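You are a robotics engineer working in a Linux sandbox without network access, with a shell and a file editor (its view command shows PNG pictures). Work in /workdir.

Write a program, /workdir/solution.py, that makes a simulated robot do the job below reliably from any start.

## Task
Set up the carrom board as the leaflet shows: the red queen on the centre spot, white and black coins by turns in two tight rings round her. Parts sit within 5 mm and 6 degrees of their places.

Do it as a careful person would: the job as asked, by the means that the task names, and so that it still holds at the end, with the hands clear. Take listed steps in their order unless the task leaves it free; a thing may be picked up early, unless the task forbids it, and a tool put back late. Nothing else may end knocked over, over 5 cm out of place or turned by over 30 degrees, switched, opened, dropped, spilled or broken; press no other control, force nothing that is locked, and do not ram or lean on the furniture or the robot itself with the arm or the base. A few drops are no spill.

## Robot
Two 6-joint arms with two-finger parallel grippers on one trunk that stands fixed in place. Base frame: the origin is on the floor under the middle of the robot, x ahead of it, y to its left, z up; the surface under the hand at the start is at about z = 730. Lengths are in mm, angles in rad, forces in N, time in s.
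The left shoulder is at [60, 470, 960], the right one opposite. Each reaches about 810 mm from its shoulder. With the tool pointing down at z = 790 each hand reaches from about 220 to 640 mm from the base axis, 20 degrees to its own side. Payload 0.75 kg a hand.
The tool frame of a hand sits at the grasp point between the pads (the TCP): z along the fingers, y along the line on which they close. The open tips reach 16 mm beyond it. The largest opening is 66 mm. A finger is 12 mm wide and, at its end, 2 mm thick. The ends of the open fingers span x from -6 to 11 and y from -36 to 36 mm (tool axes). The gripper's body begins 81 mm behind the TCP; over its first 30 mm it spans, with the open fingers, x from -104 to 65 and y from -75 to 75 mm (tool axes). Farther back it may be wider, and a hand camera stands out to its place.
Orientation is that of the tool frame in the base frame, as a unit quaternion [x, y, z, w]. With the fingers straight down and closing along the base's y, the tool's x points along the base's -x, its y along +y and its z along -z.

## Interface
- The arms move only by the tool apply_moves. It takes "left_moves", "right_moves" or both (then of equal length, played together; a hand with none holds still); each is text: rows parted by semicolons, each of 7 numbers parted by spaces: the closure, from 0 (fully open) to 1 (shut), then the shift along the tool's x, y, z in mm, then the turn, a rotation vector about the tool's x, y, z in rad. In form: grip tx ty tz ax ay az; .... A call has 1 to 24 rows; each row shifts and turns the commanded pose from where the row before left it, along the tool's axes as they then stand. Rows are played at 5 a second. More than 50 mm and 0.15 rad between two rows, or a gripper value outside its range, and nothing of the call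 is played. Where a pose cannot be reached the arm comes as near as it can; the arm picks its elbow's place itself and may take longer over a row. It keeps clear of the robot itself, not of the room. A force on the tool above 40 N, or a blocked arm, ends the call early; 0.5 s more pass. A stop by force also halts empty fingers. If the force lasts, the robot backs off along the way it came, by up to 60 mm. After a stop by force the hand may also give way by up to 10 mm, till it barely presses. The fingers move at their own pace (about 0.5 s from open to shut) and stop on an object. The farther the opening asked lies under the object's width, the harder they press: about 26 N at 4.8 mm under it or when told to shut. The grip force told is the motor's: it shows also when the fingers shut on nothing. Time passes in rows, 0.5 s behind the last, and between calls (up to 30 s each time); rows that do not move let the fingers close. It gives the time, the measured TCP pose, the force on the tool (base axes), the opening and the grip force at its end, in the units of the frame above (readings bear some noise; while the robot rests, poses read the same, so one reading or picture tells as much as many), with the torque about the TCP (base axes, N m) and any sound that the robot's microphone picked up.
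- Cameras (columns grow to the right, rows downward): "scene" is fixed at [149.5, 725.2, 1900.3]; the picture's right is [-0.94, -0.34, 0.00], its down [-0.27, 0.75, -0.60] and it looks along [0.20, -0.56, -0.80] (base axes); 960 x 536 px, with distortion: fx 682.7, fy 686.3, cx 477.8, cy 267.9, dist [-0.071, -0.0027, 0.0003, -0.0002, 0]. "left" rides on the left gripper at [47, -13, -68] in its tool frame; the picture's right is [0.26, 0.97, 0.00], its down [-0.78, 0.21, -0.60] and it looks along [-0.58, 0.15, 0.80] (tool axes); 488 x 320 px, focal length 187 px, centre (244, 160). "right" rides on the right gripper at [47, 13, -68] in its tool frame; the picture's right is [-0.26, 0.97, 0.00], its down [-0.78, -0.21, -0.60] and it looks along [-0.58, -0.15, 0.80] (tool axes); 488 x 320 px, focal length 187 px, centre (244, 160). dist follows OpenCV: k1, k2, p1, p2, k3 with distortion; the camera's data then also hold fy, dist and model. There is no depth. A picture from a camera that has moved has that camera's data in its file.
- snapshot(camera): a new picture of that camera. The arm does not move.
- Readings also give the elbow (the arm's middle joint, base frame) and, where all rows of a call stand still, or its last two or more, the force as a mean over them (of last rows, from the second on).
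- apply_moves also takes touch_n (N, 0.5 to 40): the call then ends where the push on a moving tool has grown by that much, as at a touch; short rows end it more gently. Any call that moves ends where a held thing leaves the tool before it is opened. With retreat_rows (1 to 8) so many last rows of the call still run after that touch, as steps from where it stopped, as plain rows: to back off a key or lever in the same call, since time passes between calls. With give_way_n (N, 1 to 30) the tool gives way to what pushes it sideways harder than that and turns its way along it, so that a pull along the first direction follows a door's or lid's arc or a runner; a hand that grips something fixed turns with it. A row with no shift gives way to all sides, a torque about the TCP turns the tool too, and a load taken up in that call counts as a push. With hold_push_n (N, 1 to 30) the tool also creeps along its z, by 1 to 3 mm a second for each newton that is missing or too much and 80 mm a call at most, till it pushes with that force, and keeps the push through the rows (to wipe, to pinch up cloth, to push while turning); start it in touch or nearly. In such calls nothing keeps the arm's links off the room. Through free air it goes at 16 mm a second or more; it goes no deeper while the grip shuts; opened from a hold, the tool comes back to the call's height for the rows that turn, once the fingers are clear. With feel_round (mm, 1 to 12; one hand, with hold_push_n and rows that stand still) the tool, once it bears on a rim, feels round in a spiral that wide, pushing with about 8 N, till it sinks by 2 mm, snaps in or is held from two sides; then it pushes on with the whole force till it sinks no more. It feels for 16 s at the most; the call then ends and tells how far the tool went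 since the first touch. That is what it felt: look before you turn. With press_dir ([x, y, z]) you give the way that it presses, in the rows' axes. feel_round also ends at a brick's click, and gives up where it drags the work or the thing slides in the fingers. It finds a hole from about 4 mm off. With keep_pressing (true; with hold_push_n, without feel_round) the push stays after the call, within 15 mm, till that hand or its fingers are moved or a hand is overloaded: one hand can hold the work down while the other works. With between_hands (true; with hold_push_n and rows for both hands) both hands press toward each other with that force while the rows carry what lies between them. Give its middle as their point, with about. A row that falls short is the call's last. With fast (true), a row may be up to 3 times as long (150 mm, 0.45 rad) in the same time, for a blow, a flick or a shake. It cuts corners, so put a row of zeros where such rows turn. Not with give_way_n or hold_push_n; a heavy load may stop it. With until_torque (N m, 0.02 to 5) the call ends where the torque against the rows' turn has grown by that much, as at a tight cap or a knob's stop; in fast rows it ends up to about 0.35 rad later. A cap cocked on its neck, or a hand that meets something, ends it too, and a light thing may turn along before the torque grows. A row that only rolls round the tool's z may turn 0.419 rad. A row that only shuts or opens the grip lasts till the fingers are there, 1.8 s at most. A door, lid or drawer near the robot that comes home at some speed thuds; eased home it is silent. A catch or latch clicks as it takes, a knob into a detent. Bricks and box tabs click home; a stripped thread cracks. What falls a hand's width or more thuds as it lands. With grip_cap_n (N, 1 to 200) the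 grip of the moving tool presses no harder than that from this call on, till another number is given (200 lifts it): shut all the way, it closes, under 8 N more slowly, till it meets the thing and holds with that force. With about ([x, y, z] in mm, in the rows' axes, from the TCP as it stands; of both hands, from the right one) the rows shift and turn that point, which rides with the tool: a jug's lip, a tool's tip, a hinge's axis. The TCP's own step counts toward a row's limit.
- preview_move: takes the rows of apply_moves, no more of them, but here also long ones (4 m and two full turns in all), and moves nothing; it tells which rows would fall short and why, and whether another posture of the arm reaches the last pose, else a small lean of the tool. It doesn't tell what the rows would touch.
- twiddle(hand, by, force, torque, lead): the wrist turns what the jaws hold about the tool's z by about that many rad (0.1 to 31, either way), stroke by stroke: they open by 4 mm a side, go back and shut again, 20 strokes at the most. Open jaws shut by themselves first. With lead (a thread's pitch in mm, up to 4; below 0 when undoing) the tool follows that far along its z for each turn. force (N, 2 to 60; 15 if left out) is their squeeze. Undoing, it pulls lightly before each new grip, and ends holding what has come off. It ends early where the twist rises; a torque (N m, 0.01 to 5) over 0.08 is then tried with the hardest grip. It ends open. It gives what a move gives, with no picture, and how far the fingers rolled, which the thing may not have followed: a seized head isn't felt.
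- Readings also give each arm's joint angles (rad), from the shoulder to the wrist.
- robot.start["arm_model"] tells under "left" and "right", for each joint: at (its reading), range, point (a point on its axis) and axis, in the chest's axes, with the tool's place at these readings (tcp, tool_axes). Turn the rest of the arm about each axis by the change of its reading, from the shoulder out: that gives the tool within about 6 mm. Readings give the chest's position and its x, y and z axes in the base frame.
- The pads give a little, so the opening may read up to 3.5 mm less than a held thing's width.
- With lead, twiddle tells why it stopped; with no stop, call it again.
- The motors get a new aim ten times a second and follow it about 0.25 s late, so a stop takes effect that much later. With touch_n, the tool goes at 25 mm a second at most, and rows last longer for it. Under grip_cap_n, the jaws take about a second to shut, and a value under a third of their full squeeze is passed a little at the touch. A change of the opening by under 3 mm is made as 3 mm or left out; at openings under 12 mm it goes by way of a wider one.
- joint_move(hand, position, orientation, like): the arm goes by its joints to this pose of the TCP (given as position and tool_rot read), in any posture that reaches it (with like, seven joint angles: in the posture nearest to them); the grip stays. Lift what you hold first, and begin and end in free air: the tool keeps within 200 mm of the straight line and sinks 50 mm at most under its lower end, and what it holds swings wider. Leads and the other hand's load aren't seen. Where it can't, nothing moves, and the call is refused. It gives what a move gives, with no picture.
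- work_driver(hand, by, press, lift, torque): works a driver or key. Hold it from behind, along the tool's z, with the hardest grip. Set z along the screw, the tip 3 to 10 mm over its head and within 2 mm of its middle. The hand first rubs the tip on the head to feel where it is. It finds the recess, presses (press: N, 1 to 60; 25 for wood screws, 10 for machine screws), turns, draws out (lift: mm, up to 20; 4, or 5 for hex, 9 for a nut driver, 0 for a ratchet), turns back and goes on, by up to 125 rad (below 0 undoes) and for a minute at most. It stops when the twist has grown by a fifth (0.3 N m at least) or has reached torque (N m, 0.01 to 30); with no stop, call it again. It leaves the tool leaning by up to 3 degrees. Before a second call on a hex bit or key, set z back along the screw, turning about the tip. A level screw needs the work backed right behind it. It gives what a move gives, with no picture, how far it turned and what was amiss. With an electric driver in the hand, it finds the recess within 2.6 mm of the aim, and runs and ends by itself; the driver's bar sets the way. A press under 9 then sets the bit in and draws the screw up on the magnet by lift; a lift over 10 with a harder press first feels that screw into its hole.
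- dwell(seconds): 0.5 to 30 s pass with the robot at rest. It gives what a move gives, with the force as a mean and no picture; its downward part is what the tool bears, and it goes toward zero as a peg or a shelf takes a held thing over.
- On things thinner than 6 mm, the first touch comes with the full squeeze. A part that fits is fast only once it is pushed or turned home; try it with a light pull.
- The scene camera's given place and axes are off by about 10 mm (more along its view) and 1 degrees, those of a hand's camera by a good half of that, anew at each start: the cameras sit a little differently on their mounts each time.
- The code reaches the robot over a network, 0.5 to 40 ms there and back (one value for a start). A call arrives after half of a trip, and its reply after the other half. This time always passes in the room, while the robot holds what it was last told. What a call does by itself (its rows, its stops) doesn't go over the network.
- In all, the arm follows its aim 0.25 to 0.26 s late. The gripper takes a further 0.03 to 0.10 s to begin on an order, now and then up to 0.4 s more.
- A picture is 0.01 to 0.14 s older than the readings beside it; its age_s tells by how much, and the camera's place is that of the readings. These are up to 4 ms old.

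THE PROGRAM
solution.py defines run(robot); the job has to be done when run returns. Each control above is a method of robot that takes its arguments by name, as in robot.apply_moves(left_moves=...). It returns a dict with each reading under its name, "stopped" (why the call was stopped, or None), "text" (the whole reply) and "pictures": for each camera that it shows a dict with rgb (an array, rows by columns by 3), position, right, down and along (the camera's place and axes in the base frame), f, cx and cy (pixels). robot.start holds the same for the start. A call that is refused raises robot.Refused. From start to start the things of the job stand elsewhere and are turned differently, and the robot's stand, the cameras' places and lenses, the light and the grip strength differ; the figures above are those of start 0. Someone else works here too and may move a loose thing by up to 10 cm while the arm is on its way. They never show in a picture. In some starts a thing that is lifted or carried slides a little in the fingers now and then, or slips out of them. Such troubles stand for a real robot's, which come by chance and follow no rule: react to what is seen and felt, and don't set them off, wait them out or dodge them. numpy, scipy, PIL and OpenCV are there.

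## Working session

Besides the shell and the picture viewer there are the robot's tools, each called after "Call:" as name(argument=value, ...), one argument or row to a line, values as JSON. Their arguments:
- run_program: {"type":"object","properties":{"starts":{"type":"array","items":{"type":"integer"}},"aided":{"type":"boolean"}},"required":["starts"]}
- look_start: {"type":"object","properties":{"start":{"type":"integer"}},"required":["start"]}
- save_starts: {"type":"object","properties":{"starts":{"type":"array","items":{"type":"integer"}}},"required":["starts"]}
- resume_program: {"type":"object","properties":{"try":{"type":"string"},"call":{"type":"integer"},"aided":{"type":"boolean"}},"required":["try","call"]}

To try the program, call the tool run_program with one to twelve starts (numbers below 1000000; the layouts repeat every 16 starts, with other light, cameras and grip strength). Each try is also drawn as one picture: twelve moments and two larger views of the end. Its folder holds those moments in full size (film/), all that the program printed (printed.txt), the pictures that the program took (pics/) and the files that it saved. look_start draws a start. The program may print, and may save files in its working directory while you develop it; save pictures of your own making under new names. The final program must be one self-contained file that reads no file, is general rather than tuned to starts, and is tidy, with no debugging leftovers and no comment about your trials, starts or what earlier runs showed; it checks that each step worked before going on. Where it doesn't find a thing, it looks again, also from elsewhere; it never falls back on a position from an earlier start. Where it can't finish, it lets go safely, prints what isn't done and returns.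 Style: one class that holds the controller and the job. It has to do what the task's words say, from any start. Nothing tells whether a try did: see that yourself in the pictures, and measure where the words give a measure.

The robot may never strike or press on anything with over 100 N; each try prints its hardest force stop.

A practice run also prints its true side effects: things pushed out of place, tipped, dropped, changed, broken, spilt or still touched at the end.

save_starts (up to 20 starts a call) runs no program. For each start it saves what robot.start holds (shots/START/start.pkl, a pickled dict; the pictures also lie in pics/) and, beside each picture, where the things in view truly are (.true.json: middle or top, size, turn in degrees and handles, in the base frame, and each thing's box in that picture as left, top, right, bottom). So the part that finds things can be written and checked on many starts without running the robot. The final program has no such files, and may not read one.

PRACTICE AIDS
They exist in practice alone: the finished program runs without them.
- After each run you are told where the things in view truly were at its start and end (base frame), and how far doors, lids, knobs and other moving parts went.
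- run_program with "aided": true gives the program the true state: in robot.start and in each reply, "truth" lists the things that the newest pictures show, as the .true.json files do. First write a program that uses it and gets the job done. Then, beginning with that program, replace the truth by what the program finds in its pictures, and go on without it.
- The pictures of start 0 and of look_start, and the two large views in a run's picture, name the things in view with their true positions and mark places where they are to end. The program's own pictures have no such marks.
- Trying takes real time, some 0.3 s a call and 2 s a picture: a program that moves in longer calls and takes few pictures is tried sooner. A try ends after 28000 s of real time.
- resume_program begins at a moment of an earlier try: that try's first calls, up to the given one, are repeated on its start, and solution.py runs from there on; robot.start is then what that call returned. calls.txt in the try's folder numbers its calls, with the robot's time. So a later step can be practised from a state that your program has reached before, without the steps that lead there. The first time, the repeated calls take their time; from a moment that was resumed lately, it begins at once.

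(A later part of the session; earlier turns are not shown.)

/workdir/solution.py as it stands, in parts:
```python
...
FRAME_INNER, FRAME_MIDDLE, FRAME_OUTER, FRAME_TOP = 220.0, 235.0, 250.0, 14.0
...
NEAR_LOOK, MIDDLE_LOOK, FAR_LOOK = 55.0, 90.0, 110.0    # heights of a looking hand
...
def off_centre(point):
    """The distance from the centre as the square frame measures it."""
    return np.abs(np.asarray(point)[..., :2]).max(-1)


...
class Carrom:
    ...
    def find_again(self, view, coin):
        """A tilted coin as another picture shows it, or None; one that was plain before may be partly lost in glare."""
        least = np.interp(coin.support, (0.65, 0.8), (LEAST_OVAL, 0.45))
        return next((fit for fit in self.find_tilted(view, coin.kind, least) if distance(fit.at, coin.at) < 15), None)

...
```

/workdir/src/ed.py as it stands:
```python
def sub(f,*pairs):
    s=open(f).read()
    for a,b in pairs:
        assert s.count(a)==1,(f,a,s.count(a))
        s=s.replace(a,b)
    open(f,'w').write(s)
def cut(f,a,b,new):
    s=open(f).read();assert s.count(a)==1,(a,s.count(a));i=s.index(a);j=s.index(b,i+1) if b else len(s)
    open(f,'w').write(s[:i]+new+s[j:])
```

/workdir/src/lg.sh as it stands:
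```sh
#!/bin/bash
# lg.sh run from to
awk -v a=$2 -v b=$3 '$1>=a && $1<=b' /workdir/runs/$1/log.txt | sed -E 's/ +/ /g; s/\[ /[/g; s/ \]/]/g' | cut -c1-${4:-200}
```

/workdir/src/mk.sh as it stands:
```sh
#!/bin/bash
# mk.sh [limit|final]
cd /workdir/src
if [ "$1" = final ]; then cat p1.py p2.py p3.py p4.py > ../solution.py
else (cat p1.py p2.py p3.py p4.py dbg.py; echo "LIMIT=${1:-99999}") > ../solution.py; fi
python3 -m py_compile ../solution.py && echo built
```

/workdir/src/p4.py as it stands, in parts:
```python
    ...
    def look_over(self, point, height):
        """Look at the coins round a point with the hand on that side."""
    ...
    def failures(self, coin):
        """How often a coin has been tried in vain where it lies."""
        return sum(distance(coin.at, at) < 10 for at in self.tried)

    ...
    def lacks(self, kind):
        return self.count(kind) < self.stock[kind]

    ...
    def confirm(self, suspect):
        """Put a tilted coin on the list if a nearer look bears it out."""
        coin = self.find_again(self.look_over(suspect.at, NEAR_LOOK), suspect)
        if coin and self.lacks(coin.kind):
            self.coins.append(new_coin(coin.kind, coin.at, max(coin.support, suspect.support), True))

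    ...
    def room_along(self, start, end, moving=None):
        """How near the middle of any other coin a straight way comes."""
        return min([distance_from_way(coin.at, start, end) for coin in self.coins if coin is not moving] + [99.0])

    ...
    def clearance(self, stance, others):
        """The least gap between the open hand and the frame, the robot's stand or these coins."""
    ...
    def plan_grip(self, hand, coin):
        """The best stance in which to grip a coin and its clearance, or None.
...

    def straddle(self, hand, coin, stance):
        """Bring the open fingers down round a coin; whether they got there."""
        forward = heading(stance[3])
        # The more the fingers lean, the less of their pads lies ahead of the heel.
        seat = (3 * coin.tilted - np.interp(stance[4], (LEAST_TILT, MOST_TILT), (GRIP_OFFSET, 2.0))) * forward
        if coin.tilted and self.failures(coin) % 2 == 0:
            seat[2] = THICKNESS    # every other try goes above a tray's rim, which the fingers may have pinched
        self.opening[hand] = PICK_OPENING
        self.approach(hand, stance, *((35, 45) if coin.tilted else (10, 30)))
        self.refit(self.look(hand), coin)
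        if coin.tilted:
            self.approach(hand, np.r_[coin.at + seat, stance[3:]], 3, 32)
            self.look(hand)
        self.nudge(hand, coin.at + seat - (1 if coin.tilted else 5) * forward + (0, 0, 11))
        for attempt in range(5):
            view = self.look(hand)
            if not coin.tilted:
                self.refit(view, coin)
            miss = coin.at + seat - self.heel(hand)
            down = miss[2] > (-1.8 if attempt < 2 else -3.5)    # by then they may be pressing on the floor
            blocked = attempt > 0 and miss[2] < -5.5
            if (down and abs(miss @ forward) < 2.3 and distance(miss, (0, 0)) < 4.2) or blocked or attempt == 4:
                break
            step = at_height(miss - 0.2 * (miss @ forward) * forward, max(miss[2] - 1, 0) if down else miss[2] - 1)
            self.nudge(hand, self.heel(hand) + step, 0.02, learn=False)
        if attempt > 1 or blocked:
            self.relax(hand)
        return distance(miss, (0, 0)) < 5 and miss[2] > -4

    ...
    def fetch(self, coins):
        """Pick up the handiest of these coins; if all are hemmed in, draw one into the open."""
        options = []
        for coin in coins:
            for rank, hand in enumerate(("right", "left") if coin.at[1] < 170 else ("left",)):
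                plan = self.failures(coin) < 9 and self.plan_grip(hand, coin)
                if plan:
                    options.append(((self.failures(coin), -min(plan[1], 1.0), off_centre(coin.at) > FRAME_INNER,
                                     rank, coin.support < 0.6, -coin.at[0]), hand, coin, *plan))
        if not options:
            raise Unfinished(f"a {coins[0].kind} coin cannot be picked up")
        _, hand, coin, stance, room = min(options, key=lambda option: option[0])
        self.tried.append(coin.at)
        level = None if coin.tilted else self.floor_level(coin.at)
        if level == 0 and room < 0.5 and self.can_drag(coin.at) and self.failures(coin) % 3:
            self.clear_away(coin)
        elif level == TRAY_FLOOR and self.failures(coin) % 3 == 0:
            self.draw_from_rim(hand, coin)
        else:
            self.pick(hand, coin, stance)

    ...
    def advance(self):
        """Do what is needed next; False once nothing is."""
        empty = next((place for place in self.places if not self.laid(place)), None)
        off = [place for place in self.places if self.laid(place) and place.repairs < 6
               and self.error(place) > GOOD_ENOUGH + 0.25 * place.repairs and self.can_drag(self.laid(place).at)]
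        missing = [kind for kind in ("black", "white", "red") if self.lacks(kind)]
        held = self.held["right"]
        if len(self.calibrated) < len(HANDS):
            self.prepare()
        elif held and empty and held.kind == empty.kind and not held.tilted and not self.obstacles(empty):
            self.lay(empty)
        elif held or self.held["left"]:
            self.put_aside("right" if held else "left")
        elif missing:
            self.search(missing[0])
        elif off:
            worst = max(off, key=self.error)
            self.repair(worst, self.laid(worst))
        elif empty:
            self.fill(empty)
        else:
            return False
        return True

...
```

Call:
run_program(
  starts=[601,602,603,604,606,616],
  aided=true,
)

```text
start 601: the program ran to its end; ended at 1471 s after 1128 calls; force stops 0; side effects: none; picture: runs/061_start601/film.png
truly, at the start (base frame, mm): carrom board middle [638.0, -97.0, 744.0], turned -90.0 degrees; red queen middle [665.0, 313.0, 740.0], turned -12.0 degrees; white carrom coin middle [455.0, 295.0, 740.0], turned -12.0 degrees; white carrom coin middle [505.0, 288.0, 740.0], turned -12.0 degrees; white carrom coin middle [556.0, 275.0, 740.0], turned -12.0 degrees; white carrom coin middle [603.0, 267.0, 740.0], turned -12.0 degrees; white carrom coin middle [654.0, 253.0, 740.0], turned -12.0 degrees; white carrom coin middle [469.0, 355.0, 740.0], turned -12.0 degrees; white carrom coin middle [519.0, 343.0, 740.0], turned -12.0 degrees; white carrom coin middle [566.0, 332.0, 740.0], turned -12.0 degrees; white carrom coin middle [617.0, 324.0, 740.0], turned -12.0 degrees; black carrom coin middle [452.0, -516.0, 740.0], turned 8.0 degrees; black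 carrom coin middle [506.0, -506.0, 740.0], turned 8.0 degrees; black carrom coin middle [555.0, -498.0, 740.0], turned 8.0 degrees; black carrom coin middle [602.0, -489.0, 740.0], turned 8.0 degrees; black carrom coin middle [652.0, -484.0, 740.0], turned 8.0 degrees
truly, at the end (base frame, mm): carrom board middle [640.0, -96.0, 744.0], turned -90.0 degrees; red queen middle [641.0, -96.0, 748.0], turned -48.0 degrees; white carrom coin middle [579.0, -97.0, 748.0], turned -21.0 degrees; white carrom coin middle [611.0, -151.0, 748.0], turned 21.0 degrees; white carrom coin middle [673.0, -151.0, 748.0], turned -17.0 degrees; white carrom coin middle [611.0, -43.0, 748.0], turned 26.0 degrees; white carrom coin middle [625.0, -69.0, 748.0], turned 38.0 degrees; white carrom coin middle [625.0, -124.0, 748.0], turned 21.0 degrees; white carrom coin middle [673.0, -96.0, 748.0], turned -47.0 degrees; white carrom coin middle [703.0, -97.0, 748.0], turned -57.0 degrees; white carrom coin middle [671.0, -43.0, 748.0], turned -62.0 degrees; black carrom coin middle [611.0, -96.0, 748.0], turned 29.0 degrees; black carrom coin middle [594.0, -68.0, 748.0], turned 30.0 degrees; black carrom coin middle [688.0, -124.0, 748.0], turned 25.0 degrees; black carrom coin middle [656.0, -70.0, 748.0], turned 28.0 degrees; black carrom coin middle [656.0, -123.0, 748.0], turned 57.0 degrees
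dropped at call 166
Beginning anew: a white coin is no longer where it was seen.
Beginning anew: the fingers did not get down round a black coin.
Beginning anew: the fingers missed a white coin.
Beginning anew: the fingers did not get down round a white coin.
Beginning anew: the fingers did not get down round a white coin.
Beginning anew: a white coin is no longer where it was seen.
Beginning anew: the fingers missed a white coin.
Beginning anew: the fingers missed a white coin.
The board is set up; no coin is more than 2.6 mm off.
calls 1128 real 906 err w0.3 b1.1 b1.1 b0.6 w1.3 w1.8 w2.2 w0.9 r1.0 b2.1 b1.9 b1.9 b1.1 w0.8 w0.6 w2.6 b1.1 b1.1 w1.9 | search52 search54 search166 search184 recover681 recover817 drag822 recover916 recover930 recover944 recover953 recover969 search975 recover1074 14

start 602: the program ran to its end; ended at 1148 s after 913 calls; force stops 0; side effects: none; picture: runs/061_start602/film.png
truly, at the start (base frame, mm): carrom board middle [538.0, -97.0, 744.0], turned -90.0 degrees; red queen middle [544.0, 291.0, 740.0], turned 1.0 degrees; white carrom coin middle [344.0, 226.0, 740.0], turned 1.0 degrees; white carrom coin middle [395.0, 230.0, 740.0], turned 1.0 degrees; white carrom coin middle [447.0, 230.0, 740.0], turned 1.0 degrees; white carrom coin middle [495.0, 233.0, 740.0], turned 1.0 degrees; white carrom coin middle [548.0, 230.0, 740.0], turned 1.0 degrees; white carrom coin middle [344.0, 287.0, 740.0], turned 1.0 degrees; white carrom coin middle [396.0, 288.0, 740.0], turned 1.0 degrees; white carrom coin middle [445.0, 287.0, 740.0], turned 1.0 degrees; white carrom coin middle [496.0, 291.0, 740.0], turned 1.0 degrees; black carrom coin middle [330.0, -533.0, 740.0], turned 7.0 degrees; black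 carrom coin middle [383.0, -524.0, 740.0], turned 7.0 degrees; black carrom coin middle [433.0, -518.0, 740.0], turned 7.0 degrees; black carrom coin middle [480.0, -510.0, 740.0], turned 7.0 degrees; black carrom coin middle [530.0, -506.0, 740.0], turned 7.0 degrees
truly, at the end (base frame, mm): carrom board middle [538.0, -97.0, 744.0], turned -90.0 degrees; red queen middle [540.0, -98.0, 748.0], turned -39.0 degrees; white carrom coin middle [570.0, -97.0, 748.0], turned 6.0 degrees; white carrom coin middle [523.0, -70.0, 748.0], turned 24.0 degrees; white carrom coin middle [476.0, -96.0, 748.0], turned -97.0 degrees; white carrom coin middle [508.0, -43.0, 748.0], turned -35.0 degrees; white carrom coin middle [570.0, -44.0, 748.0], turned -28.0 degrees; white carrom coin middle [507.0, -150.0, 748.0], turned -8.0 degrees; white carrom coin middle [570.0, -151.0, 748.0], turned -21.0 degrees; white carrom coin middle [523.0, -124.0, 748.0], turned -37.0 degrees; white carrom coin middle [600.0, -97.0, 748.0], turned -38.0 degrees; black carrom coin middle [493.0, -123.0, 748.0], turned 23.0 degrees; black carrom coin middle [493.0, -70.0, 748.0], turned 22.0 degrees; black carrom coin middle [585.0, -123.0, 748.0], turned 24.0 degrees; black carrom coin middle [554.0, -69.0, 748.0], turned 32.0 degrees; black carrom coin middle [540.0, -42.0, 748.0], turned 33.0 degrees
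dropped at call 166
Beginning anew: a white coin is no longer where it was seen.
Beginning anew: a white coin is no longer where it was seen.
Beginning anew: the fingers did not get down round a black coin.
Beginning anew: a white coin is no longer where it was seen.
The board is set up; no coin is more than 2.0 mm off.
calls 913 real 737 err w0.8 b0.4 b2.0 b0.8 w0.6 w0.4 w0.9 w0.5 r1.0 b0.4 b0.7 b1.1 b1.0 w0.8 w1.3 w1.7 b0.8 b0.5 w0.7 | search52 search54 search166 search190 recover418 search424 recover478 search483 recover605 drag635 recover746 11

start 603: the program ran to its end; ended at 1407 s after 1108 calls; force stops 0; side effects: none; picture: runs/061_start603/film.png
truly, at the start (base frame, mm): carrom board middle [538.0, -147.0, 744.0], turned -90.0 degrees; red queen middle [532.0, 255.0, 740.0], turned -8.0 degrees; white carrom coin middle [324.0, 219.0, 740.0], turned -8.0 degrees; white carrom coin middle [374.0, 217.0, 740.0], turned -8.0 degrees; white carrom coin middle [427.0, 208.0, 740.0], turned -8.0 degrees; white carrom coin middle [474.0, 204.0, 740.0], turned -8.0 degrees; white carrom coin middle [527.0, 194.0, 740.0], turned -8.0 degrees; white carrom coin middle [333.0, 280.0, 740.0], turned -8.0 degrees; white carrom coin middle [385.0, 273.0, 740.0], turned -8.0 degrees; white carrom coin middle [432.0, 266.0, 740.0], turned -8.0 degrees; white carrom coin middle [484.0, 262.0, 740.0], turned -8.0 degrees; black carrom coin middle [339.0, -553.0, 740.0], turned 1.0 degrees; black carrom coin middle [394.0, -550.0, 740.0], turned 1.0 degrees; black carrom coin middle [444.0, -549.0, 740.0], turned 1.0 degrees; black carrom coin middle [492.0, -546.0, 740.0], turned 1.0 degrees; black carrom coin middle [541.0, -547.0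, 740.0], turned 1.0 degrees
truly, at the end (base frame, mm): carrom board middle [539.0, -146.0, 744.0], turned -90.0 degrees; red queen middle [539.0, -145.0, 748.0], turned -45.0 degrees; white carrom coin middle [571.0, -145.0, 748.0], turned -6.0 degrees; white carrom coin middle [571.0, -200.0, 748.0], turned -1.0 degrees; white carrom coin middle [523.0, -119.0, 748.0], turned -38.0 degrees; white carrom coin middle [478.0, -145.0, 748.0], turned -35.0 degrees; white carrom coin middle [509.0, -200.0, 748.0], turned -46.0 degrees; white carrom coin middle [508.0, -93.0, 748.0], turned -12.0 degrees; white carrom coin middle [601.0, -145.0, 748.0], turned -25.0 degrees; white carrom coin middle [569.0, -93.0, 748.0], turned -37.0 degrees; white carrom coin middle [524.0, -173.0, 748.0], turned -38.0 degrees; black carrom coin middle [555.0, -172.0, 748.0], turned 24.0 degrees; black carrom coin middle [587.0, -172.0, 748.0], turned 22.0 degrees; black carrom coin middle [492.0, -119.0, 748.0], turned 28.0 degrees; black carrom coin middle [554.0, -119.0, 748.0], turned 31.0 degrees; black carrom coin middle [538.0, -91.0, 748.0], turned 35.0 degrees
dropped at call 173
Beginning anew: the fingers did not get down round a black coin.
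Beginning anew: a white coin is no longer where it was seen.
Beginning anew: a white coin is no longer where it was seen.
Beginning anew: a white coin is no longer where it was seen.
Beginning anew: a white coin is no longer where it was seen.
The board is set up; no coin is more than 1.8 mm off.
calls 1108 real 878 err w0.5 b0.9 b1.2 b0.7 w0.9 w0.7 w1.6 w0.4 r0.4 b1.7 b1.0 b1.1 b0.8 w0.6 w1.3 w1.8 b0.7 b0.5 w0.8 | search52 search54 search173 search261 recover672 drag701 recover775 recover839 recover872 search878 recover889 search895 search968 drag986 14

start 604: the program ran to its end; ended at 1166 s after 901 calls; force stops 0; side effects: none; picture: runs/061_start604/film.png
truly, at the start (base frame, mm): carrom board middle [539.0, -99.0, 744.0], turned -92.0 degrees; red queen middle [556.0, 311.0, 740.0], turned -4.0 degrees; white carrom coin middle [351.0, 262.0, 740.0], turned -4.0 degrees; white carrom coin middle [401.0, 263.0, 740.0], turned -4.0 degrees; white carrom coin middle [454.0, 258.0, 740.0], turned -4.0 degrees; white carrom coin middle [501.0, 257.0, 740.0], turned -4.0 degrees; white carrom coin middle [555.0, 250.0, 740.0], turned -4.0 degrees; white carrom coin middle [356.0, 323.0, 740.0], turned -4.0 degrees; white carrom coin middle [408.0, 320.0, 740.0], turned -4.0 degrees; white carrom coin middle [456.0, 315.0, 740.0], turned -4.0 degrees; white carrom coin middle [507.0, 315.0, 740.0], turned -4.0 degrees; black carrom coin middle [353.0, -524.0, 740.0], turned 4.0 degrees; black carrom coin middle [407.0, -518.0, 740.0], turned 4.0 degrees; black carrom coin middle [457.0, -514.0, 740.0], turned 4.0 degrees; black carrom coin middle [505.0, -508.0, 740.0], turned 4.0 degrees; black carrom coin middle [554.0, -507.0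, 740.0], turned 4.0 degrees
truly, at the end (base frame, mm): carrom board middle [541.0, -96.0, 744.0], turned -92.0 degrees; red queen middle [542.0, -97.0, 748.0], turned -46.0 degrees; white carrom coin middle [572.0, -98.0, 748.0], turned -25.0 degrees; white carrom coin middle [508.0, -149.0, 748.0], turned -6.0 degrees; white carrom coin middle [569.0, -151.0, 748.0], turned -12.0 degrees; white carrom coin middle [481.0, -94.0, 748.0], turned -41.0 degrees; white carrom coin middle [527.0, -70.0, 748.0], turned -16.0 degrees; white carrom coin middle [524.0, -122.0, 748.0], turned -39.0 degrees; white carrom coin middle [603.0, -99.0, 748.0], turned -45.0 degrees; black carrom coin middle [556.0, -124.0, 748.0], turned 11.0 degrees; black carrom coin middle [511.0, -96.0, 748.0], turned 17.0 degrees; black carrom coin middle [586.0, -125.0, 748.0], turned 21.0 degrees; black carrom coin middle [539.0, -151.0, 748.0], turned -40.0 degrees; black carrom coin middle [496.0, -68.0, 748.0], turned -26.0 degrees; black carrom coin middle [494.0, -121.0, 748.0], turned -72.0 degrees; white coin tray middle [454.0, 288.0, 737.0], turned -4.0 degrees
dropped at call 171
Beginning anew: the fingers missed a white coin.
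Beginning anew: the fingers did not get down round a black coin.
The board is set up; no coin is more than 1.0 mm off.
calls 901 real 712 err w0.8 b0.7 b1.0 b0.6 w0.8 w0.8 w0.2 w0.4 r0.4 b0.1 b0.2 b0.3 b1.0 w0.8 w0.3 w0.3 b0.9 b0.5 w0.5 | search52 search54 search171 search185 recover668 recover806 6

start 606: the program ran to its end; ended at 1129 s after 890 calls; force stops 0; side effects: none; picture: runs/061_start606/film.png
truly, at the start (base frame, mm): carrom board middle [538.0, -97.0, 744.0], turned -90.0 degrees; red queen middle [535.0, 307.0, 740.0], turned -7.0 degrees; white carrom coin middle [328.0, 270.0, 740.0], turned -7.0 degrees; white carrom coin middle [378.0, 268.0, 740.0], turned -7.0 degrees; white carrom coin middle [430.0, 260.0, 740.0], turned -7.0 degrees; white carrom coin middle [478.0, 256.0, 740.0], turned -7.0 degrees; white carrom coin middle [530.0, 247.0, 740.0], turned -7.0 degrees; white carrom coin middle [336.0, 331.0, 740.0], turned -7.0 degrees; white carrom coin middle [388.0, 324.0, 740.0], turned -7.0 degrees; white carrom coin middle [436.0, 317.0, 740.0], turned -7.0 degrees; white carrom coin middle [487.0, 314.0, 740.0], turned -7.0 degrees; black carrom coin middle [323.0, -498.0, 740.0], turned -1.0 degrees; black carrom coin middle [377.0, -496.0, 740.0], turned -1.0 degrees; black carrom coin middle [427.0, -497.0, 740.0], turned -1.0 degrees; black carrom coin middle [475.0, -495.0, 740.0], turned -1.0 degrees; black carrom coin middle [525.0, -498.0, 740.0], turned -1.0 degrees
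truly, at the end (base frame, mm): carrom board middle [540.0, -95.0, 744.0], turned -90.0 degrees; red queen middle [541.0, -93.0, 748.0], turned -46.0 degrees; white carrom coin middle [571.0, -149.0, 748.0], turned -8.0 degrees; white carrom coin middle [510.0, -41.0, 748.0], turned -25.0 degrees; white carrom coin middle [601.0, -95.0, 748.0], turned -37.0 degrees; white carrom coin middle [571.0, -42.0, 748.0], turned 10.0 degrees; white carrom coin middle [509.0, -148.0, 748.0], turned -70.0 degrees; white carrom coin middle [478.0, -96.0, 748.0], turned -21.0 degrees; white carrom coin middle [524.0, -122.0, 748.0], turned -24.0 degrees; white carrom coin middle [525.0, -68.0, 748.0], turned -40.0 degrees; white carrom coin middle [571.0, -95.0, 748.0], turned -41.0 degrees; black carrom coin middle [554.0, -120.0, 748.0], turned -11.0 degrees; black carrom coin middle [508.0, -94.0, 748.0], turned 11.0 degrees; black carrom coin middle [494.0, -122.0, 748.0], turned 12.0 degrees; black carrom coin middle [586.0, -121.0, 748.0], turned 14.0 degrees; black carrom coin middle [556.0, -68.0, 748.0], turned 25.0 degrees
a black coin is no longer where it was seen
dropped at call 158
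Beginning anew: a white coin is no longer where it was seen.
The board is set up; no coin is more than 1.8 mm off.
calls 890 real 708 err w0.3 b0.9 b0.7 b0.7 w0.6 w1.5 w0.5 w0.9 r1.8 b0.4 b0.2 b1.4 b1.7 w0.9 w0.8 w0.2 b0.3 b0.2 w0.5 | search52 search54 search158 search178 drag746 drag808 search830 drag832 recover834 search841 10

start 616: the program ran to its end; ended at 1153 s after 923 calls; force stops 0; side effects: none; picture: runs/061_start616/film.png
truly, at the start (base frame, mm): carrom board middle [588.0, -147.0, 744.0], turned -90.0 degrees; red queen middle [594.0, 253.0, 740.0], turned -6.0 degrees; white carrom coin middle [388.0, 210.0, 740.0], turned -6.0 degrees; white carrom coin middle [438.0, 209.0, 740.0], turned -6.0 degrees; white carrom coin middle [491.0, 203.0, 740.0], turned -6.0 degrees; white carrom coin middle [538.0, 201.0, 740.0], turned -6.0 degrees; white carrom coin middle [591.0, 192.0, 740.0], turned -6.0 degrees; white carrom coin middle [395.0, 271.0, 740.0], turned -6.0 degrees; white carrom coin middle [446.0, 266.0, 740.0], turned -6.0 degrees; white carrom coin middle [494.0, 260.0, 740.0], turned -6.0 degrees; white carrom coin middle [546.0, 258.0, 740.0], turned -6.0 degrees; black carrom coin middle [373.0, -541.0, 740.0], turned 2.0 degrees; black carrom coin middle [428.0, -537.0, 740.0], turned 2.0 degrees; black carrom coin middle [478.0, -535.0, 740.0], turned 2.0 degrees; black carrom coin middle [526.0, -531.0, 740.0], turned 2.0 degrees; black carrom coin middle [575.0, -531.0, 740.0], turned 2.0 degrees
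truly, at the end (base frame, mm): carrom board middle [589.0, -146.0, 744.0], turned -90.0 degrees; red queen middle [590.0, -145.0, 748.0], turned -44.0 degrees; white carrom coin middle [529.0, -146.0, 748.0], turned -14.0 degrees; white carrom coin middle [652.0, -146.0, 748.0], turned -16.0 degrees; white carrom coin middle [620.0, -92.0, 748.0], turned -23.0 degrees; white carrom coin middle [559.0, -200.0, 748.0], turned -20.0 degrees; white carrom coin middle [620.0, -199.0, 748.0], turned -140.0 degrees; white carrom coin middle [574.0, -172.0, 748.0], turned -14.0 degrees; white carrom coin middle [574.0, -118.0, 748.0], turned -22.0 degrees; white carrom coin middle [620.0, -145.0, 748.0], turned -25.0 degrees; white carrom coin middle [559.0, -92.0, 748.0], turned -40.0 degrees; black carrom coin middle [604.0, -172.0, 748.0], turned 17.0 degrees; black carrom coin middle [542.0, -119.0, 748.0], turned 23.0 degrees; black carrom coin middle [636.0, -173.0, 748.0], turned 29.0 degrees; black carrom coin middle [604.0, -119.0, 748.0], turned 32.0 degrees; black carrom coin middle [636.0, -118.0, 748.0], turned 36.0 degrees
a black coin is no longer where it was seen
dropped at call 156
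Beginning anew: a black coin is no longer where it was seen.
Beginning anew: a black coin is no longer where it was seen.
Beginning anew: the fingers did not get down round a black coin.
Beginning anew: the left hand is not where it was told to go.
The board is set up; no coin is more than 1.3 mm off.
calls 923 real 730 err w0.6 b1.3 b0.4 b0.9 w0.7 w1.2 w1.0 w1.0 r1.0 b0.7 b0.9 b0.2 b0.5 w0.4 w0.7 w0.2 b1.0 b0.7 w0.6 | search52 search54 search156 search178 recover278 search283 recover305 recover795 drag800 search826 recover892 11
```

```bash
cd /workdir && for r in runs/061_*; do echo "$r: $(grep -c again $r/log.txt) looks, tilted picks $(grep -c ' up t' $r/log.txt)"; grep again $r/log.txt | grep -E "'0\.[45].'|None" | sed -E 's/ +/ /g; s/array//' | cut -c1-110 | head -12; done; grep -B4 "RECOVER" runs/061_start616/log.txt | tail -6 | sed -E 's/ +/ /g' | cut -c1-170
```

```text
runs/061_start601: 5 looks, tilted picks 3
953 again white [ 15.2 206.7 0. ] 0.86 None
runs/061_start602: 8 looks, tilted picks 3
182 again black [ 71.1 -261. -8. ] 0.61 None
434 again white [-141.1 93.4 0. ] 0.74 None
478 again white [-47.8 261. -8. ] 0.92 None
runs/061_start603: 15 looks, tilted picks 6
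58 again white [-147.6 421.8 -8. ] 0.93 None
189 again black [ 25.3 -282. -8. ] 0.84 None
234 again black [-138.1 -209. 0. ] 0.93 None
287 again white [-88.3 209. 0. ] 0.85 (([-89.6, 209. , 0. ]), '0.58')
775 again white [-41.1 209. 0. ] 0.90 None
872 again white [-89.6 209. 0. ] 0.85 None
runs/061_start604: 5 looks, tilted picks 2
207 again white [-166.9 209. 0. ] 0.66 None
runs/061_start606: 3 looks, tilted picks 1
176 again black [ -2.3 -409.6 -8. ] 0.73 None
runs/061_start616: 7 looks, tilted picks 3
160 again black [-137.3 -274.9 -8. ] 0.62 None
--
886 drive l 12 goal [-138.7 103.1 10. ] err [ 0. -0.4 -0.9] dq [ 217 151 -234 -119 -55 537] lag [ -5 -10 -15 3 10 1]
887 look 1 heel [-138.9 102.8 8.6] [-73.6 20.6] corr [-0.3 0.1 -0.4]
889 opening l 44.0 43.7 0.1
891 drive l 1 goal [-146.8 109. 10.7] err [-0.8 0.2 0.5] dq [ 0 0 0 0 0 0] lag [-23 -12 -8 62 0 -34]
892 RECOVER
```

```bash
cd /workdir/src && ./lg.sh 061_start603 770 782 130 | grep -E "PICK|again|seen|look"; ./lg.sh 061_start603 868 880 130 | grep -E "PICK|again|seen|look"; python3 pic.py 061_start603 m 775-778 872-875
```

```text
772 look 1 heel [-13.7 -23.2 92.2] [58.1 18.7] corr [-0.5 0.1 -0.3]
772 seen w-31.3,53.7,-0(1.0) w62.2,0.8,0(1.0) w-15.7,27.0,-0(0.9) b-46.9,27.4,-0(0.9) w32.3,0.6,0(0.9) b45.7,27.4,0(0.9) b47.9,-26
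772 PICK left white [-41.1 209. 0.] [-88.7 18.9] up t 998.0 633
775 look 0 heel [-41.7 248.5 44.8] [-88.4 16.8] corr [0. 0. 0.]
775 again white [-41.1 209. 0.] 0.90 None
778 look 1 heel [-56.4 272.4 105.5] [-66.3 18.4] corr [-2.1 0.3 -1.4]
778 seen w-54.4,409.7,-10(0.8)
781 look 1 heel [-15.8 -18.8 87.6] [58.3 19.] corr [-0.2 -0.2 -0.3]
781 seen w-15.7,27.1,0(1.0) w-31.3,53.7,-0(1.0) w32.3,0.5,0(1.0) w62.3,0.8,0(0.9) b-0.6,54.5,-0(0.9) b45.7,27.4,0(0.9) b-46.9,27.5
781 PICK left white [-54.4 409.7 -10.3] [-62.6 18.9] t 1013.5 642
869 look 1 heel [-15. -19.9 89.4] [58.1 19.] corr [-0.5 0.1 0.5]
869 seen w62.3,0.8,0(1.0) w-31.3,53.7,-0(1.0) w32.3,0.6,0(0.9) w-15.7,27.0,0(0.9) w-15.3,-28.0,0(0.9) b47.9,-26.5,0(0.9) b-0.5,54.
869 PICK left white [-89.6 209. 0.] [-92. 18.9] up t 1126.2 711
872 look 0 heel [-90.1 250. 45.4] [-91.3 18.1] corr [0. 0. 0.]
872 again white [-89.6 209. 0.] 0.85 None
875 look 0 heel [-98.2 273.3 111.1] [-73.6 18.8] corr [0. 0. 0.]
875 seen 
878 look 1 heel [-13.1 -21.1 89.5] [58.2 18.8] corr [0. 0.2 0.1]
878 seen w-15.8,27.0,-0(1.0) w-31.2,53.7,-0(1.0) w62.2,0.7,0(1.0) w32.3,0.6,0(0.9) b-46.9,27.4,-0(0.9) b47.9,-26.5,0(0.9) w30.3,53
880 look 1 heel [-152.9 81.1 107.4] [81.3 18.6] corr [-1. -0.3 -1.1]
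880 seen w-30.7,53.5,-0(0.8) b-0.2,54.5,-0(0.6)
```

View /workdir/tmp/a.png

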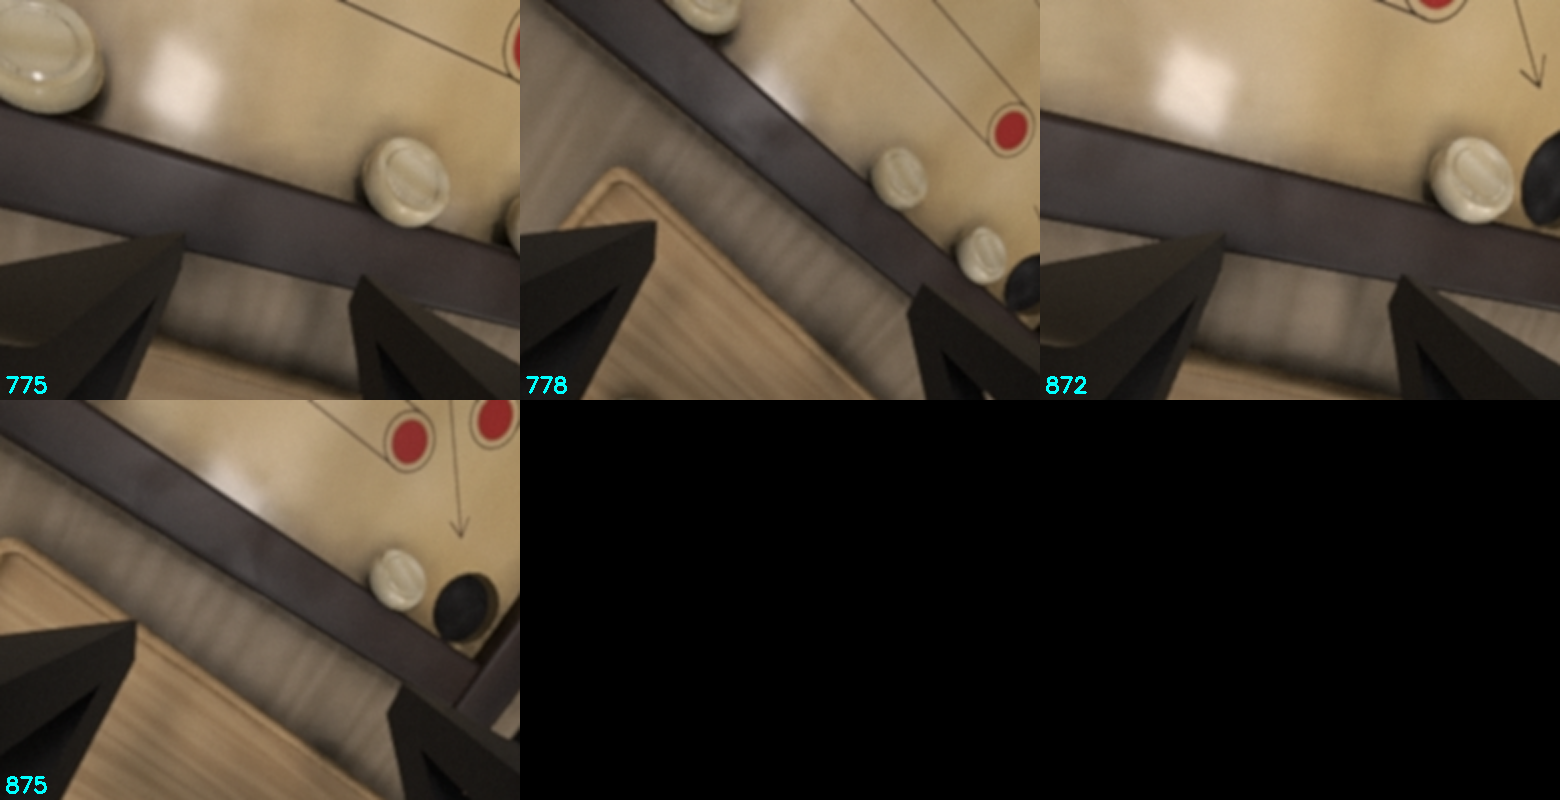

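```bash
cd /workdir/src && python3 - <<'E'
import sys
sys.path.insert(0,'.')
from ed import sub
sub('p4.py',
('''        """Put a tilted coin on the list if a nearer look bears it out."""
        coin = self.find_again(self.look_over(suspect.at, NEAR_LOOK), suspect)
        if coin and self.lacks(coin.kind):
''','''        """Put a tilted coin on the list if a nearer look bears it out and a hand can get at it."""
        coin = self.find_again(self.look_over(suspect.at, NEAR_LOOK), suspect)
        if coin and self.lacks(coin.kind) and any(self.grips(coin)):
'''),
('''    def straddle(self, hand, coin, stance):''','''    def grips(self, coin):
        """The ways to grip a coin: how awkward each is, the hand, the coin, the stance and its clearance."""
        for rank, hand in enumerate(("right", "left") if coin.at[1] < 170 else ("left",)):
            plan = self.failures(coin) < 9 and self.plan_grip(hand, coin)
            if plan:
                awkwardness = (self.failures(coin), -min(plan[1], 1.0), off_centre(coin.at) > FRAME_INNER,
                               rank, coin.support < 0.6, -coin.at[0])
                yield awkwardness, hand, coin, *plan

    def straddle(self, hand, coin, stance):'''),
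('''        options = []
        for coin in coins:
            for rank, hand in enumerate(("right", "left") if coin.at[1] < 170 else ("left",)):
                plan = self.failures(coin) < 9 and self.plan_grip(hand, coin)
                if plan:
                    options.append(((self.failures(coin), -min(plan[1], 1.0), off_centre(coin.at) > FRAME_INNER,
                                     rank, coin.support < 0.6, -coin.at[0]), hand, coin, *plan))
''','''        options = [grip for coin in coins for grip in self.grips(coin)]
'''),
('''        held = self.held["right"]
        if len(self.calibrated)''','''        may_roll = [coin for coin in self.coins if coin.tilted and self.failures(coin) < 2
                    and self.room_along(coin.at, coin.at, coin) > 45 and any(self.grips(coin))]
        held = self.held["right"]
        if len(self.calibrated)'''),
('''        elif missing:
''','''        elif may_roll:
            self.fetch(may_roll)
        elif missing:
'''))
E
awk 'length>120{print FILENAME": "FNR": "length}' p?.py; python3 --version; ./mk.sh && cat x_lean.py >> ../solution.py
```

```text
Python 3.13.15
built
```

Call:
run_program(
  starts=[603,617,624,629],
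  aided=true,
)

```text
start 603: the program ran to its end; ended at 1268 s after 1025 calls; force stops 0; side effects: none; picture: runs/062_start603/film.png
truly, at the start (base frame, mm): carrom board middle [538.0, -147.0, 744.0], turned -90.0 degrees; red queen middle [532.0, 255.0, 740.0], turned -8.0 degrees; white carrom coin middle [324.0, 219.0, 740.0], turned -8.0 degrees; white carrom coin middle [374.0, 217.0, 740.0], turned -8.0 degrees; white carrom coin middle [427.0, 208.0, 740.0], turned -8.0 degrees; white carrom coin middle [474.0, 204.0, 740.0], turned -8.0 degrees; white carrom coin middle [527.0, 194.0, 740.0], turned -8.0 degrees; white carrom coin middle [333.0, 280.0, 740.0], turned -8.0 degrees; white carrom coin middle [385.0, 273.0, 740.0], turned -8.0 degrees; white carrom coin middle [432.0, 266.0, 740.0], turned -8.0 degrees; white carrom coin middle [484.0, 262.0, 740.0], turned -8.0 degrees; black carrom coin middle [339.0, -553.0, 740.0], turned 1.0 degrees; black carrom coin middle [394.0, -550.0, 740.0], turned 1.0 degrees; black carrom coin middle [444.0, -549.0, 740.0], turned 1.0 degrees; black carrom coin middle [492.0, -546.0, 740.0], turned 1.0 degrees; black carrom coin middle [541.0, -547.0, 740.0], turned 1.0 degrees
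truly, at the end (base frame, mm): carrom board middle [539.0, -146.0, 744.0], turned -90.0 degrees; red queen middle [539.0, -146.0, 748.0], turned -43.0 degrees; white carrom coin middle [523.0, -121.0, 748.0], turned -9.0 degrees; white carrom coin middle [569.0, -93.0, 748.0], turned 4.0 degrees; white carrom coin middle [524.0, -172.0, 748.0], turned -21.0 degrees; white carrom coin middle [478.0, -146.0, 748.0], turned -28.0 degrees; white carrom coin middle [509.0, -199.0, 748.0], turned -32.0 degrees; white carrom coin middle [569.0, -146.0, 748.0], turned -13.0 degrees; white carrom coin middle [508.0, -92.0, 748.0], turned -24.0 degrees; white carrom coin middle [600.0, -146.0, 748.0], turned -36.0 degrees; white carrom coin middle [569.0, -200.0, 748.0], turned -38.0 degrees; black carrom coin middle [539.0, -198.0, 748.0], turned 25.0 degrees; black carrom coin middle [585.0, -172.0, 748.0], turned 24.0 degrees; black carrom coin middle [509.0, -146.0, 748.0], turned 22.0 degrees; black carrom coin middle [554.0, -119.0, 748.0], turned 36.0 degrees; black carrom coin middle [585.0, -120.0, 748.0], turned 37.0 degrees
dropped at call 170
Beginning anew: a white coin is no longer where it was seen.
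The board is set up; no coin is more than 1.6 mm off.
calls 1025 real 691 err w0.5 b0.3 b0.5 b0.7 w0.6 w1.1 w0.6 w0.7 r0.3 b0.9 b1.0 b0.6 b0.3 w0.9 w1.0 w0.5 b1.0 b1.6 w0.8 | search52 search54 search170 search190 drag685 recover773 drag883 search961 8

start 617: the program ran to its end; ended at 1246 s after 1007 calls; force stops 0; side effects: none; picture: runs/062_start617/film.png
truly, at the start (base frame, mm): carrom board middle [638.0, -97.0, 744.0], turned -90.0 degrees; red queen middle [665.0, 313.0, 740.0], turned -12.0 degrees; white carrom coin middle [455.0, 295.0, 740.0], turned -12.0 degrees; white carrom coin middle [505.0, 288.0, 740.0], turned -12.0 degrees; white carrom coin middle [556.0, 275.0, 740.0], turned -12.0 degrees; white carrom coin middle [603.0, 267.0, 740.0], turned -12.0 degrees; white carrom coin middle [654.0, 253.0, 740.0], turned -12.0 degrees; white carrom coin middle [469.0, 355.0, 740.0], turned -12.0 degrees; white carrom coin middle [519.0, 343.0, 740.0], turned -12.0 degrees; white carrom coin middle [566.0, 332.0, 740.0], turned -12.0 degrees; white carrom coin middle [617.0, 324.0, 740.0], turned -12.0 degrees; black carrom coin middle [452.0, -516.0, 740.0], turned 8.0 degrees; black carrom coin middle [506.0, -506.0, 740.0], turned 8.0 degrees; black carrom coin middle [555.0, -498.0, 740.0], turned 8.0 degrees; black carrom coin middle [602.0, -489.0, 740.0], turned 8.0 degrees; black carrom coin middle [652.0, -484.0, 740.0], turned 8.0 degrees
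truly, at the end (base frame, mm): carrom board middle [640.0, -95.0, 744.0], turned -90.0 degrees; red queen middle [641.0, -95.0, 748.0], turned -45.0 degrees; white carrom coin middle [672.0, -148.0, 748.0], turned -25.0 degrees; white carrom coin middle [609.0, -41.0, 748.0], turned -22.0 degrees; white carrom coin middle [671.0, -42.0, 748.0], turned -28.0 degrees; white carrom coin middle [703.0, -96.0, 748.0], turned -65.0 degrees; white carrom coin middle [610.0, -149.0, 748.0], turned -41.0 degrees; white carrom coin middle [579.0, -94.0, 748.0], turned -24.0 degrees; white carrom coin middle [625.0, -122.0, 748.0], turned -38.0 degrees; white carrom coin middle [625.0, -67.0, 748.0], turned -40.0 degrees; white carrom coin middle [673.0, -96.0, 748.0], turned -56.0 degrees; black carrom coin middle [657.0, -121.0, 748.0], turned 34.0 degrees; black carrom coin middle [610.0, -94.0, 748.0], turned 36.0 degrees; black carrom coin middle [688.0, -122.0, 748.0], turned 26.0 degrees; black carrom coin middle [655.0, -69.0, 748.0], turned 46.0 degrees; black carrom coin middle [640.0, -41.0, 748.0], turned 37.0 degrees
dropped at call 176
Beginning anew: a white coin is no longer where it was seen.
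The board is set up; no coin is more than 2.3 mm off.
calls 1007 real 695 err w0.2 b1.0 b0.7 b0.5 w1.2 w1.5 w1.8 w1.3 r0.6 b1.5 b0.3 b1.2 b1.2 w0.8 w1.2 w1.0 b2.3 b0.2 w0.4 | search52 search54 search176 search198 recover239 drag824 drag881 drag938 8

start 624: the program ran to its end; ended at 1272 s after 1019 calls; force stops 0; side effects: none; picture: runs/062_start624/film.png
truly, at the start (base frame, mm): carrom board middle [539.0, -110.0, 744.0], turned -90.0 degrees; red queen middle [526.0, 281.0, 740.0], turned -3.0 degrees; white carrom coin middle [322.0, 228.0, 740.0], turned -3.0 degrees; white carrom coin middle [372.0, 230.0, 740.0], turned -3.0 degrees; white carrom coin middle [425.0, 226.0, 740.0], turned -3.0 degrees; white carrom coin middle [472.0, 226.0, 740.0], turned -3.0 degrees; white carrom coin middle [526.0, 220.0, 740.0], turned -3.0 degrees; white carrom coin middle [326.0, 289.0, 740.0], turned -3.0 degrees; white carrom coin middle [378.0, 287.0, 740.0], turned -3.0 degrees; white carrom coin middle [426.0, 283.0, 740.0], turned -3.0 degrees; white carrom coin middle [477.0, 283.0, 740.0], turned -3.0 degrees; black carrom coin middle [331.0, -532.0, 740.0], turned 6.0 degrees; black carrom coin middle [384.0, -524.0, 740.0], turned 6.0 degrees; black carrom coin middle [434.0, -518.0, 740.0], turned 6.0 degrees; black carrom coin middle [482.0, -511.0, 740.0], turned 6.0 degrees; black carrom coin middle [531.0, -507.0, 740.0], turned 6.0 degrees
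truly, at the end (base frame, mm): carrom board middle [540.0, -109.0, 744.0], turned -90.0 degrees; red queen middle [540.0, -108.0, 748.0], turned -44.0 degrees; white carrom coin middle [525.0, -81.0, 748.0], turned -52.0 degrees; white carrom coin middle [526.0, -136.0, 748.0], turned -15.0 degrees; white carrom coin middle [571.0, -162.0, 748.0], turned 3.0 degrees; white carrom coin middle [479.0, -109.0, 748.0], turned -39.0 degrees; white carrom coin middle [571.0, -56.0, 748.0], turned -50.0 degrees; white carrom coin middle [571.0, -110.0, 748.0], turned -6.0 degrees; white carrom coin middle [509.0, -55.0, 748.0], turned -21.0 degrees; white carrom coin middle [603.0, -109.0, 748.0], turned -44.0 degrees; white carrom coin middle [511.0, -162.0, 748.0], turned -39.0 degrees; black carrom coin middle [495.0, -136.0, 748.0], turned 18.0 degrees; black carrom coin middle [493.0, -82.0, 748.0], turned 23.0 degrees; black carrom coin middle [555.0, -81.0, 748.0], turned 22.0 degrees; black carrom coin middle [541.0, -54.0, 748.0], turned 31.0 degrees; black carrom coin middle [586.0, -83.0, 748.0], turned 37.0 degrees
dropped at call 168
Beginning anew: a white coin is no longer where it was seen.
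Beginning anew: a white coin is no longer where it was seen.
The board is set up; no coin is more than 1.5 mm off.
calls 1019 real 691 err w0.4 b0.7 b1.1 b1.4 w1.5 w1.4 w0.5 w1.4 r1.3 b1.1 b1.3 b0.9 b1.1 w0.6 w0.8 w0.7 b0.7 b1.4 w1.1 | search52 search54 search168 search223 drag660 drag704 recover851 recover860 drag889 9

start 629: the program ran to its end; ended at 1157 s after 949 calls; force stops 0; side effects: none; picture: runs/062_start629/film.png
truly, at the start (base frame, mm): carrom board middle [540.0, -89.0, 744.0], turned -89.0 degrees; red queen middle [559.0, 295.0, 740.0], turned -5.0 degrees; white carrom coin middle [353.0, 250.0, 740.0], turned -5.0 degrees; white carrom coin middle [403.0, 249.0, 740.0], turned -5.0 degrees; white carrom coin middle [456.0, 244.0, 740.0], turned -5.0 degrees; white carrom coin middle [503.0, 242.0, 740.0], turned -5.0 degrees; white carrom coin middle [556.0, 234.0, 740.0], turned -5.0 degrees; white carrom coin middle [359.0, 311.0, 740.0], turned -5.0 degrees; white carrom coin middle [411.0, 306.0, 740.0], turned -5.0 degrees; white carrom coin middle [459.0, 301.0, 740.0], turned -5.0 degrees; white carrom coin middle [510.0, 299.0, 740.0], turned -5.0 degrees; black carrom coin middle [324.0, -482.0, 740.0], turned -2.0 degrees; black carrom coin middle [379.0, -482.0, 740.0], turned -2.0 degrees; black carrom coin middle [429.0, -483.0, 740.0], turned -2.0 degrees; black carrom coin middle [477.0, -482.0, 740.0], turned -2.0 degrees; black carrom coin middle [526.0, -485.0, 740.0], turned -2.0 degrees
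truly, at the end (base frame, mm): carrom board middle [541.0, -89.0, 744.0], turned -89.0 degrees; red queen middle [542.0, -88.0, 748.0], turned -48.0 degrees; white carrom coin middle [480.0, -89.0, 748.0], turned -14.0 degrees; white carrom coin middle [571.0, -34.0, 748.0], turned -22.0 degrees; white carrom coin middle [511.0, -143.0, 748.0], turned -21.0 degrees; white carrom coin middle [574.0, -143.0, 748.0], turned -37.0 degrees; white carrom coin middle [525.0, -62.0, 748.0], turned 25.0 degrees; white carrom coin middle [526.0, -115.0, 748.0], turned -22.0 degrees; white carrom coin middle [572.0, -88.0, 748.0], turned -28.0 degrees; white carrom coin middle [510.0, -36.0, 748.0], turned -37.0 degrees; white carrom coin middle [603.0, -88.0, 748.0], turned -41.0 degrees; black carrom coin middle [587.0, -114.0, 748.0], turned -3.0 degrees; black carrom coin middle [557.0, -61.0, 748.0], turned 4.0 degrees; black carrom coin middle [557.0, -115.0, 748.0], turned 10.0 degrees; black carrom coin middle [510.0, -89.0, 748.0], turned 12.0 degrees; black carrom coin middle [495.0, -62.0, 748.0], turned 25.0 degrees
dropped at call 173
Beginning anew: a white coin is no longer where it was seen.
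Beginning anew: a white coin is no longer where it was seen.
Beginning anew: a white coin is no longer where it was seen.
The board is set up; no coin is more than 2.0 mm off.
calls 949 real 634 err w1.1 b1.1 b1.1 b1.1 w0.1 w0.6 w0.2 w1.2 r1.4 b0.5 b0.1 b0.8 b0.7 w0.7 w0.4 w2.0 b0.9 b0.9 w0.8 | search52 search58 search173 search191 recover212 search218 recover241 recover776 drag810 drag864 10
```

```bash
cd /workdir/src && ./mk.sh final && cp ../solution.py ../tmp/final_v2.py && md5sum ../solution.py && wc -l ../solution.py && awk 'length>120{print FILENAME": "FNR": "length}' ../solution.py; grep -n -i -E "debug|dbg|truth|trial|pickle|open\(|imwrite|TODO|class Exp" ../solution.py; diff ../tmp/final_v1.py ../solution.py | grep '^>' | head -70
```

```text
built
f6ba1e62b611062ecae6b320a43e0f3f  ../solution.py
1579 ../solution.py
> LEAST_OVAL = 0.6                     # the same for a tilted coin
>     def find_tilted(self, view, kind, least=LEAST_OVAL):
>         for row, column in np.argwhere((scores > least) & (scores == cv2.dilate(scores, np.ones((25, 25))))):
>     def find_again(self, view, coin):
>         """A tilted coin as another picture shows it, or None; one that was plain before may be partly lost in glare."""
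>         least = np.interp(coin.support, (0.65, 0.8), (LEAST_OVAL, 0.45))
>         return next((fit for fit in self.find_tilted(view, coin.kind, least) if distance(fit.at, coin.at) < 15), None)
> 
>     def refit(self, view, coin):
>             fits = [self.find_again(view, coin)]
>             fits = self.find_coins(view, coin.at, 14.0) + [self.fit_coin(view, coin.at, 2.0)]
>             best = max(fits, key=lambda fit: fit.support)
>             coin.at, coin.support = best.at, best.support
>     def confirm(self, suspect):
>         """Put a tilted coin on the list if a nearer look bears it out and a hand can get at it."""
>         coin = self.find_again(self.look_over(suspect.at, NEAR_LOOK), suspect)
>         if coin and self.lacks(coin.kind) and any(self.grips(coin)):
>             self.coins.append(new_coin(coin.kind, coin.at, max(coin.support, suspect.support), True))
> 
>         """Go on with the tour till all coins of a kind are known; those not found are sought again when due.
> 
>         A place that has been checked for a tilted coin is checked again if it shows one more plainly.
>         """
>         checked = [(coin.at, np.inf) for coin in self.coins if coin.tilted]
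>                 if self.lacks(kind) and all(distance(suspect.at, at) > 20 or suspect.support > support + 0.04
>                                             for at, support in checked):
>                     checked.append((suspect.at, suspect.support))
>                     self.confirm(suspect)
>     def grips(self, coin):
>         """The ways to grip a coin: how awkward each is, the hand, the coin, the stance and its clearance."""
>         for rank, hand in enumerate(("right", "left") if coin.at[1] < 170 else ("left",)):
>             plan = self.failures(coin) < 9 and self.plan_grip(hand, coin)
>             if plan:
>                 awkwardness = (self.failures(coin), -min(plan[1], 1.0), off_centre(coin.at) > FRAME_INNER,
>                                rank, coin.support < 0.6, -coin.at[0])
>                 yield awkwardness, hand, coin, *plan
> 
>         options = [grip for coin in coins for grip in self.grips(coin)]
>         may_roll = [coin for coin in self.coins if coin.tilted and self.failures(coin) < 2
>                     and self.room_along(coin.at, coin.at, coin) > 45 and any(self.grips(coin))]
>         elif may_roll:
>             self.fetch(may_roll)
```

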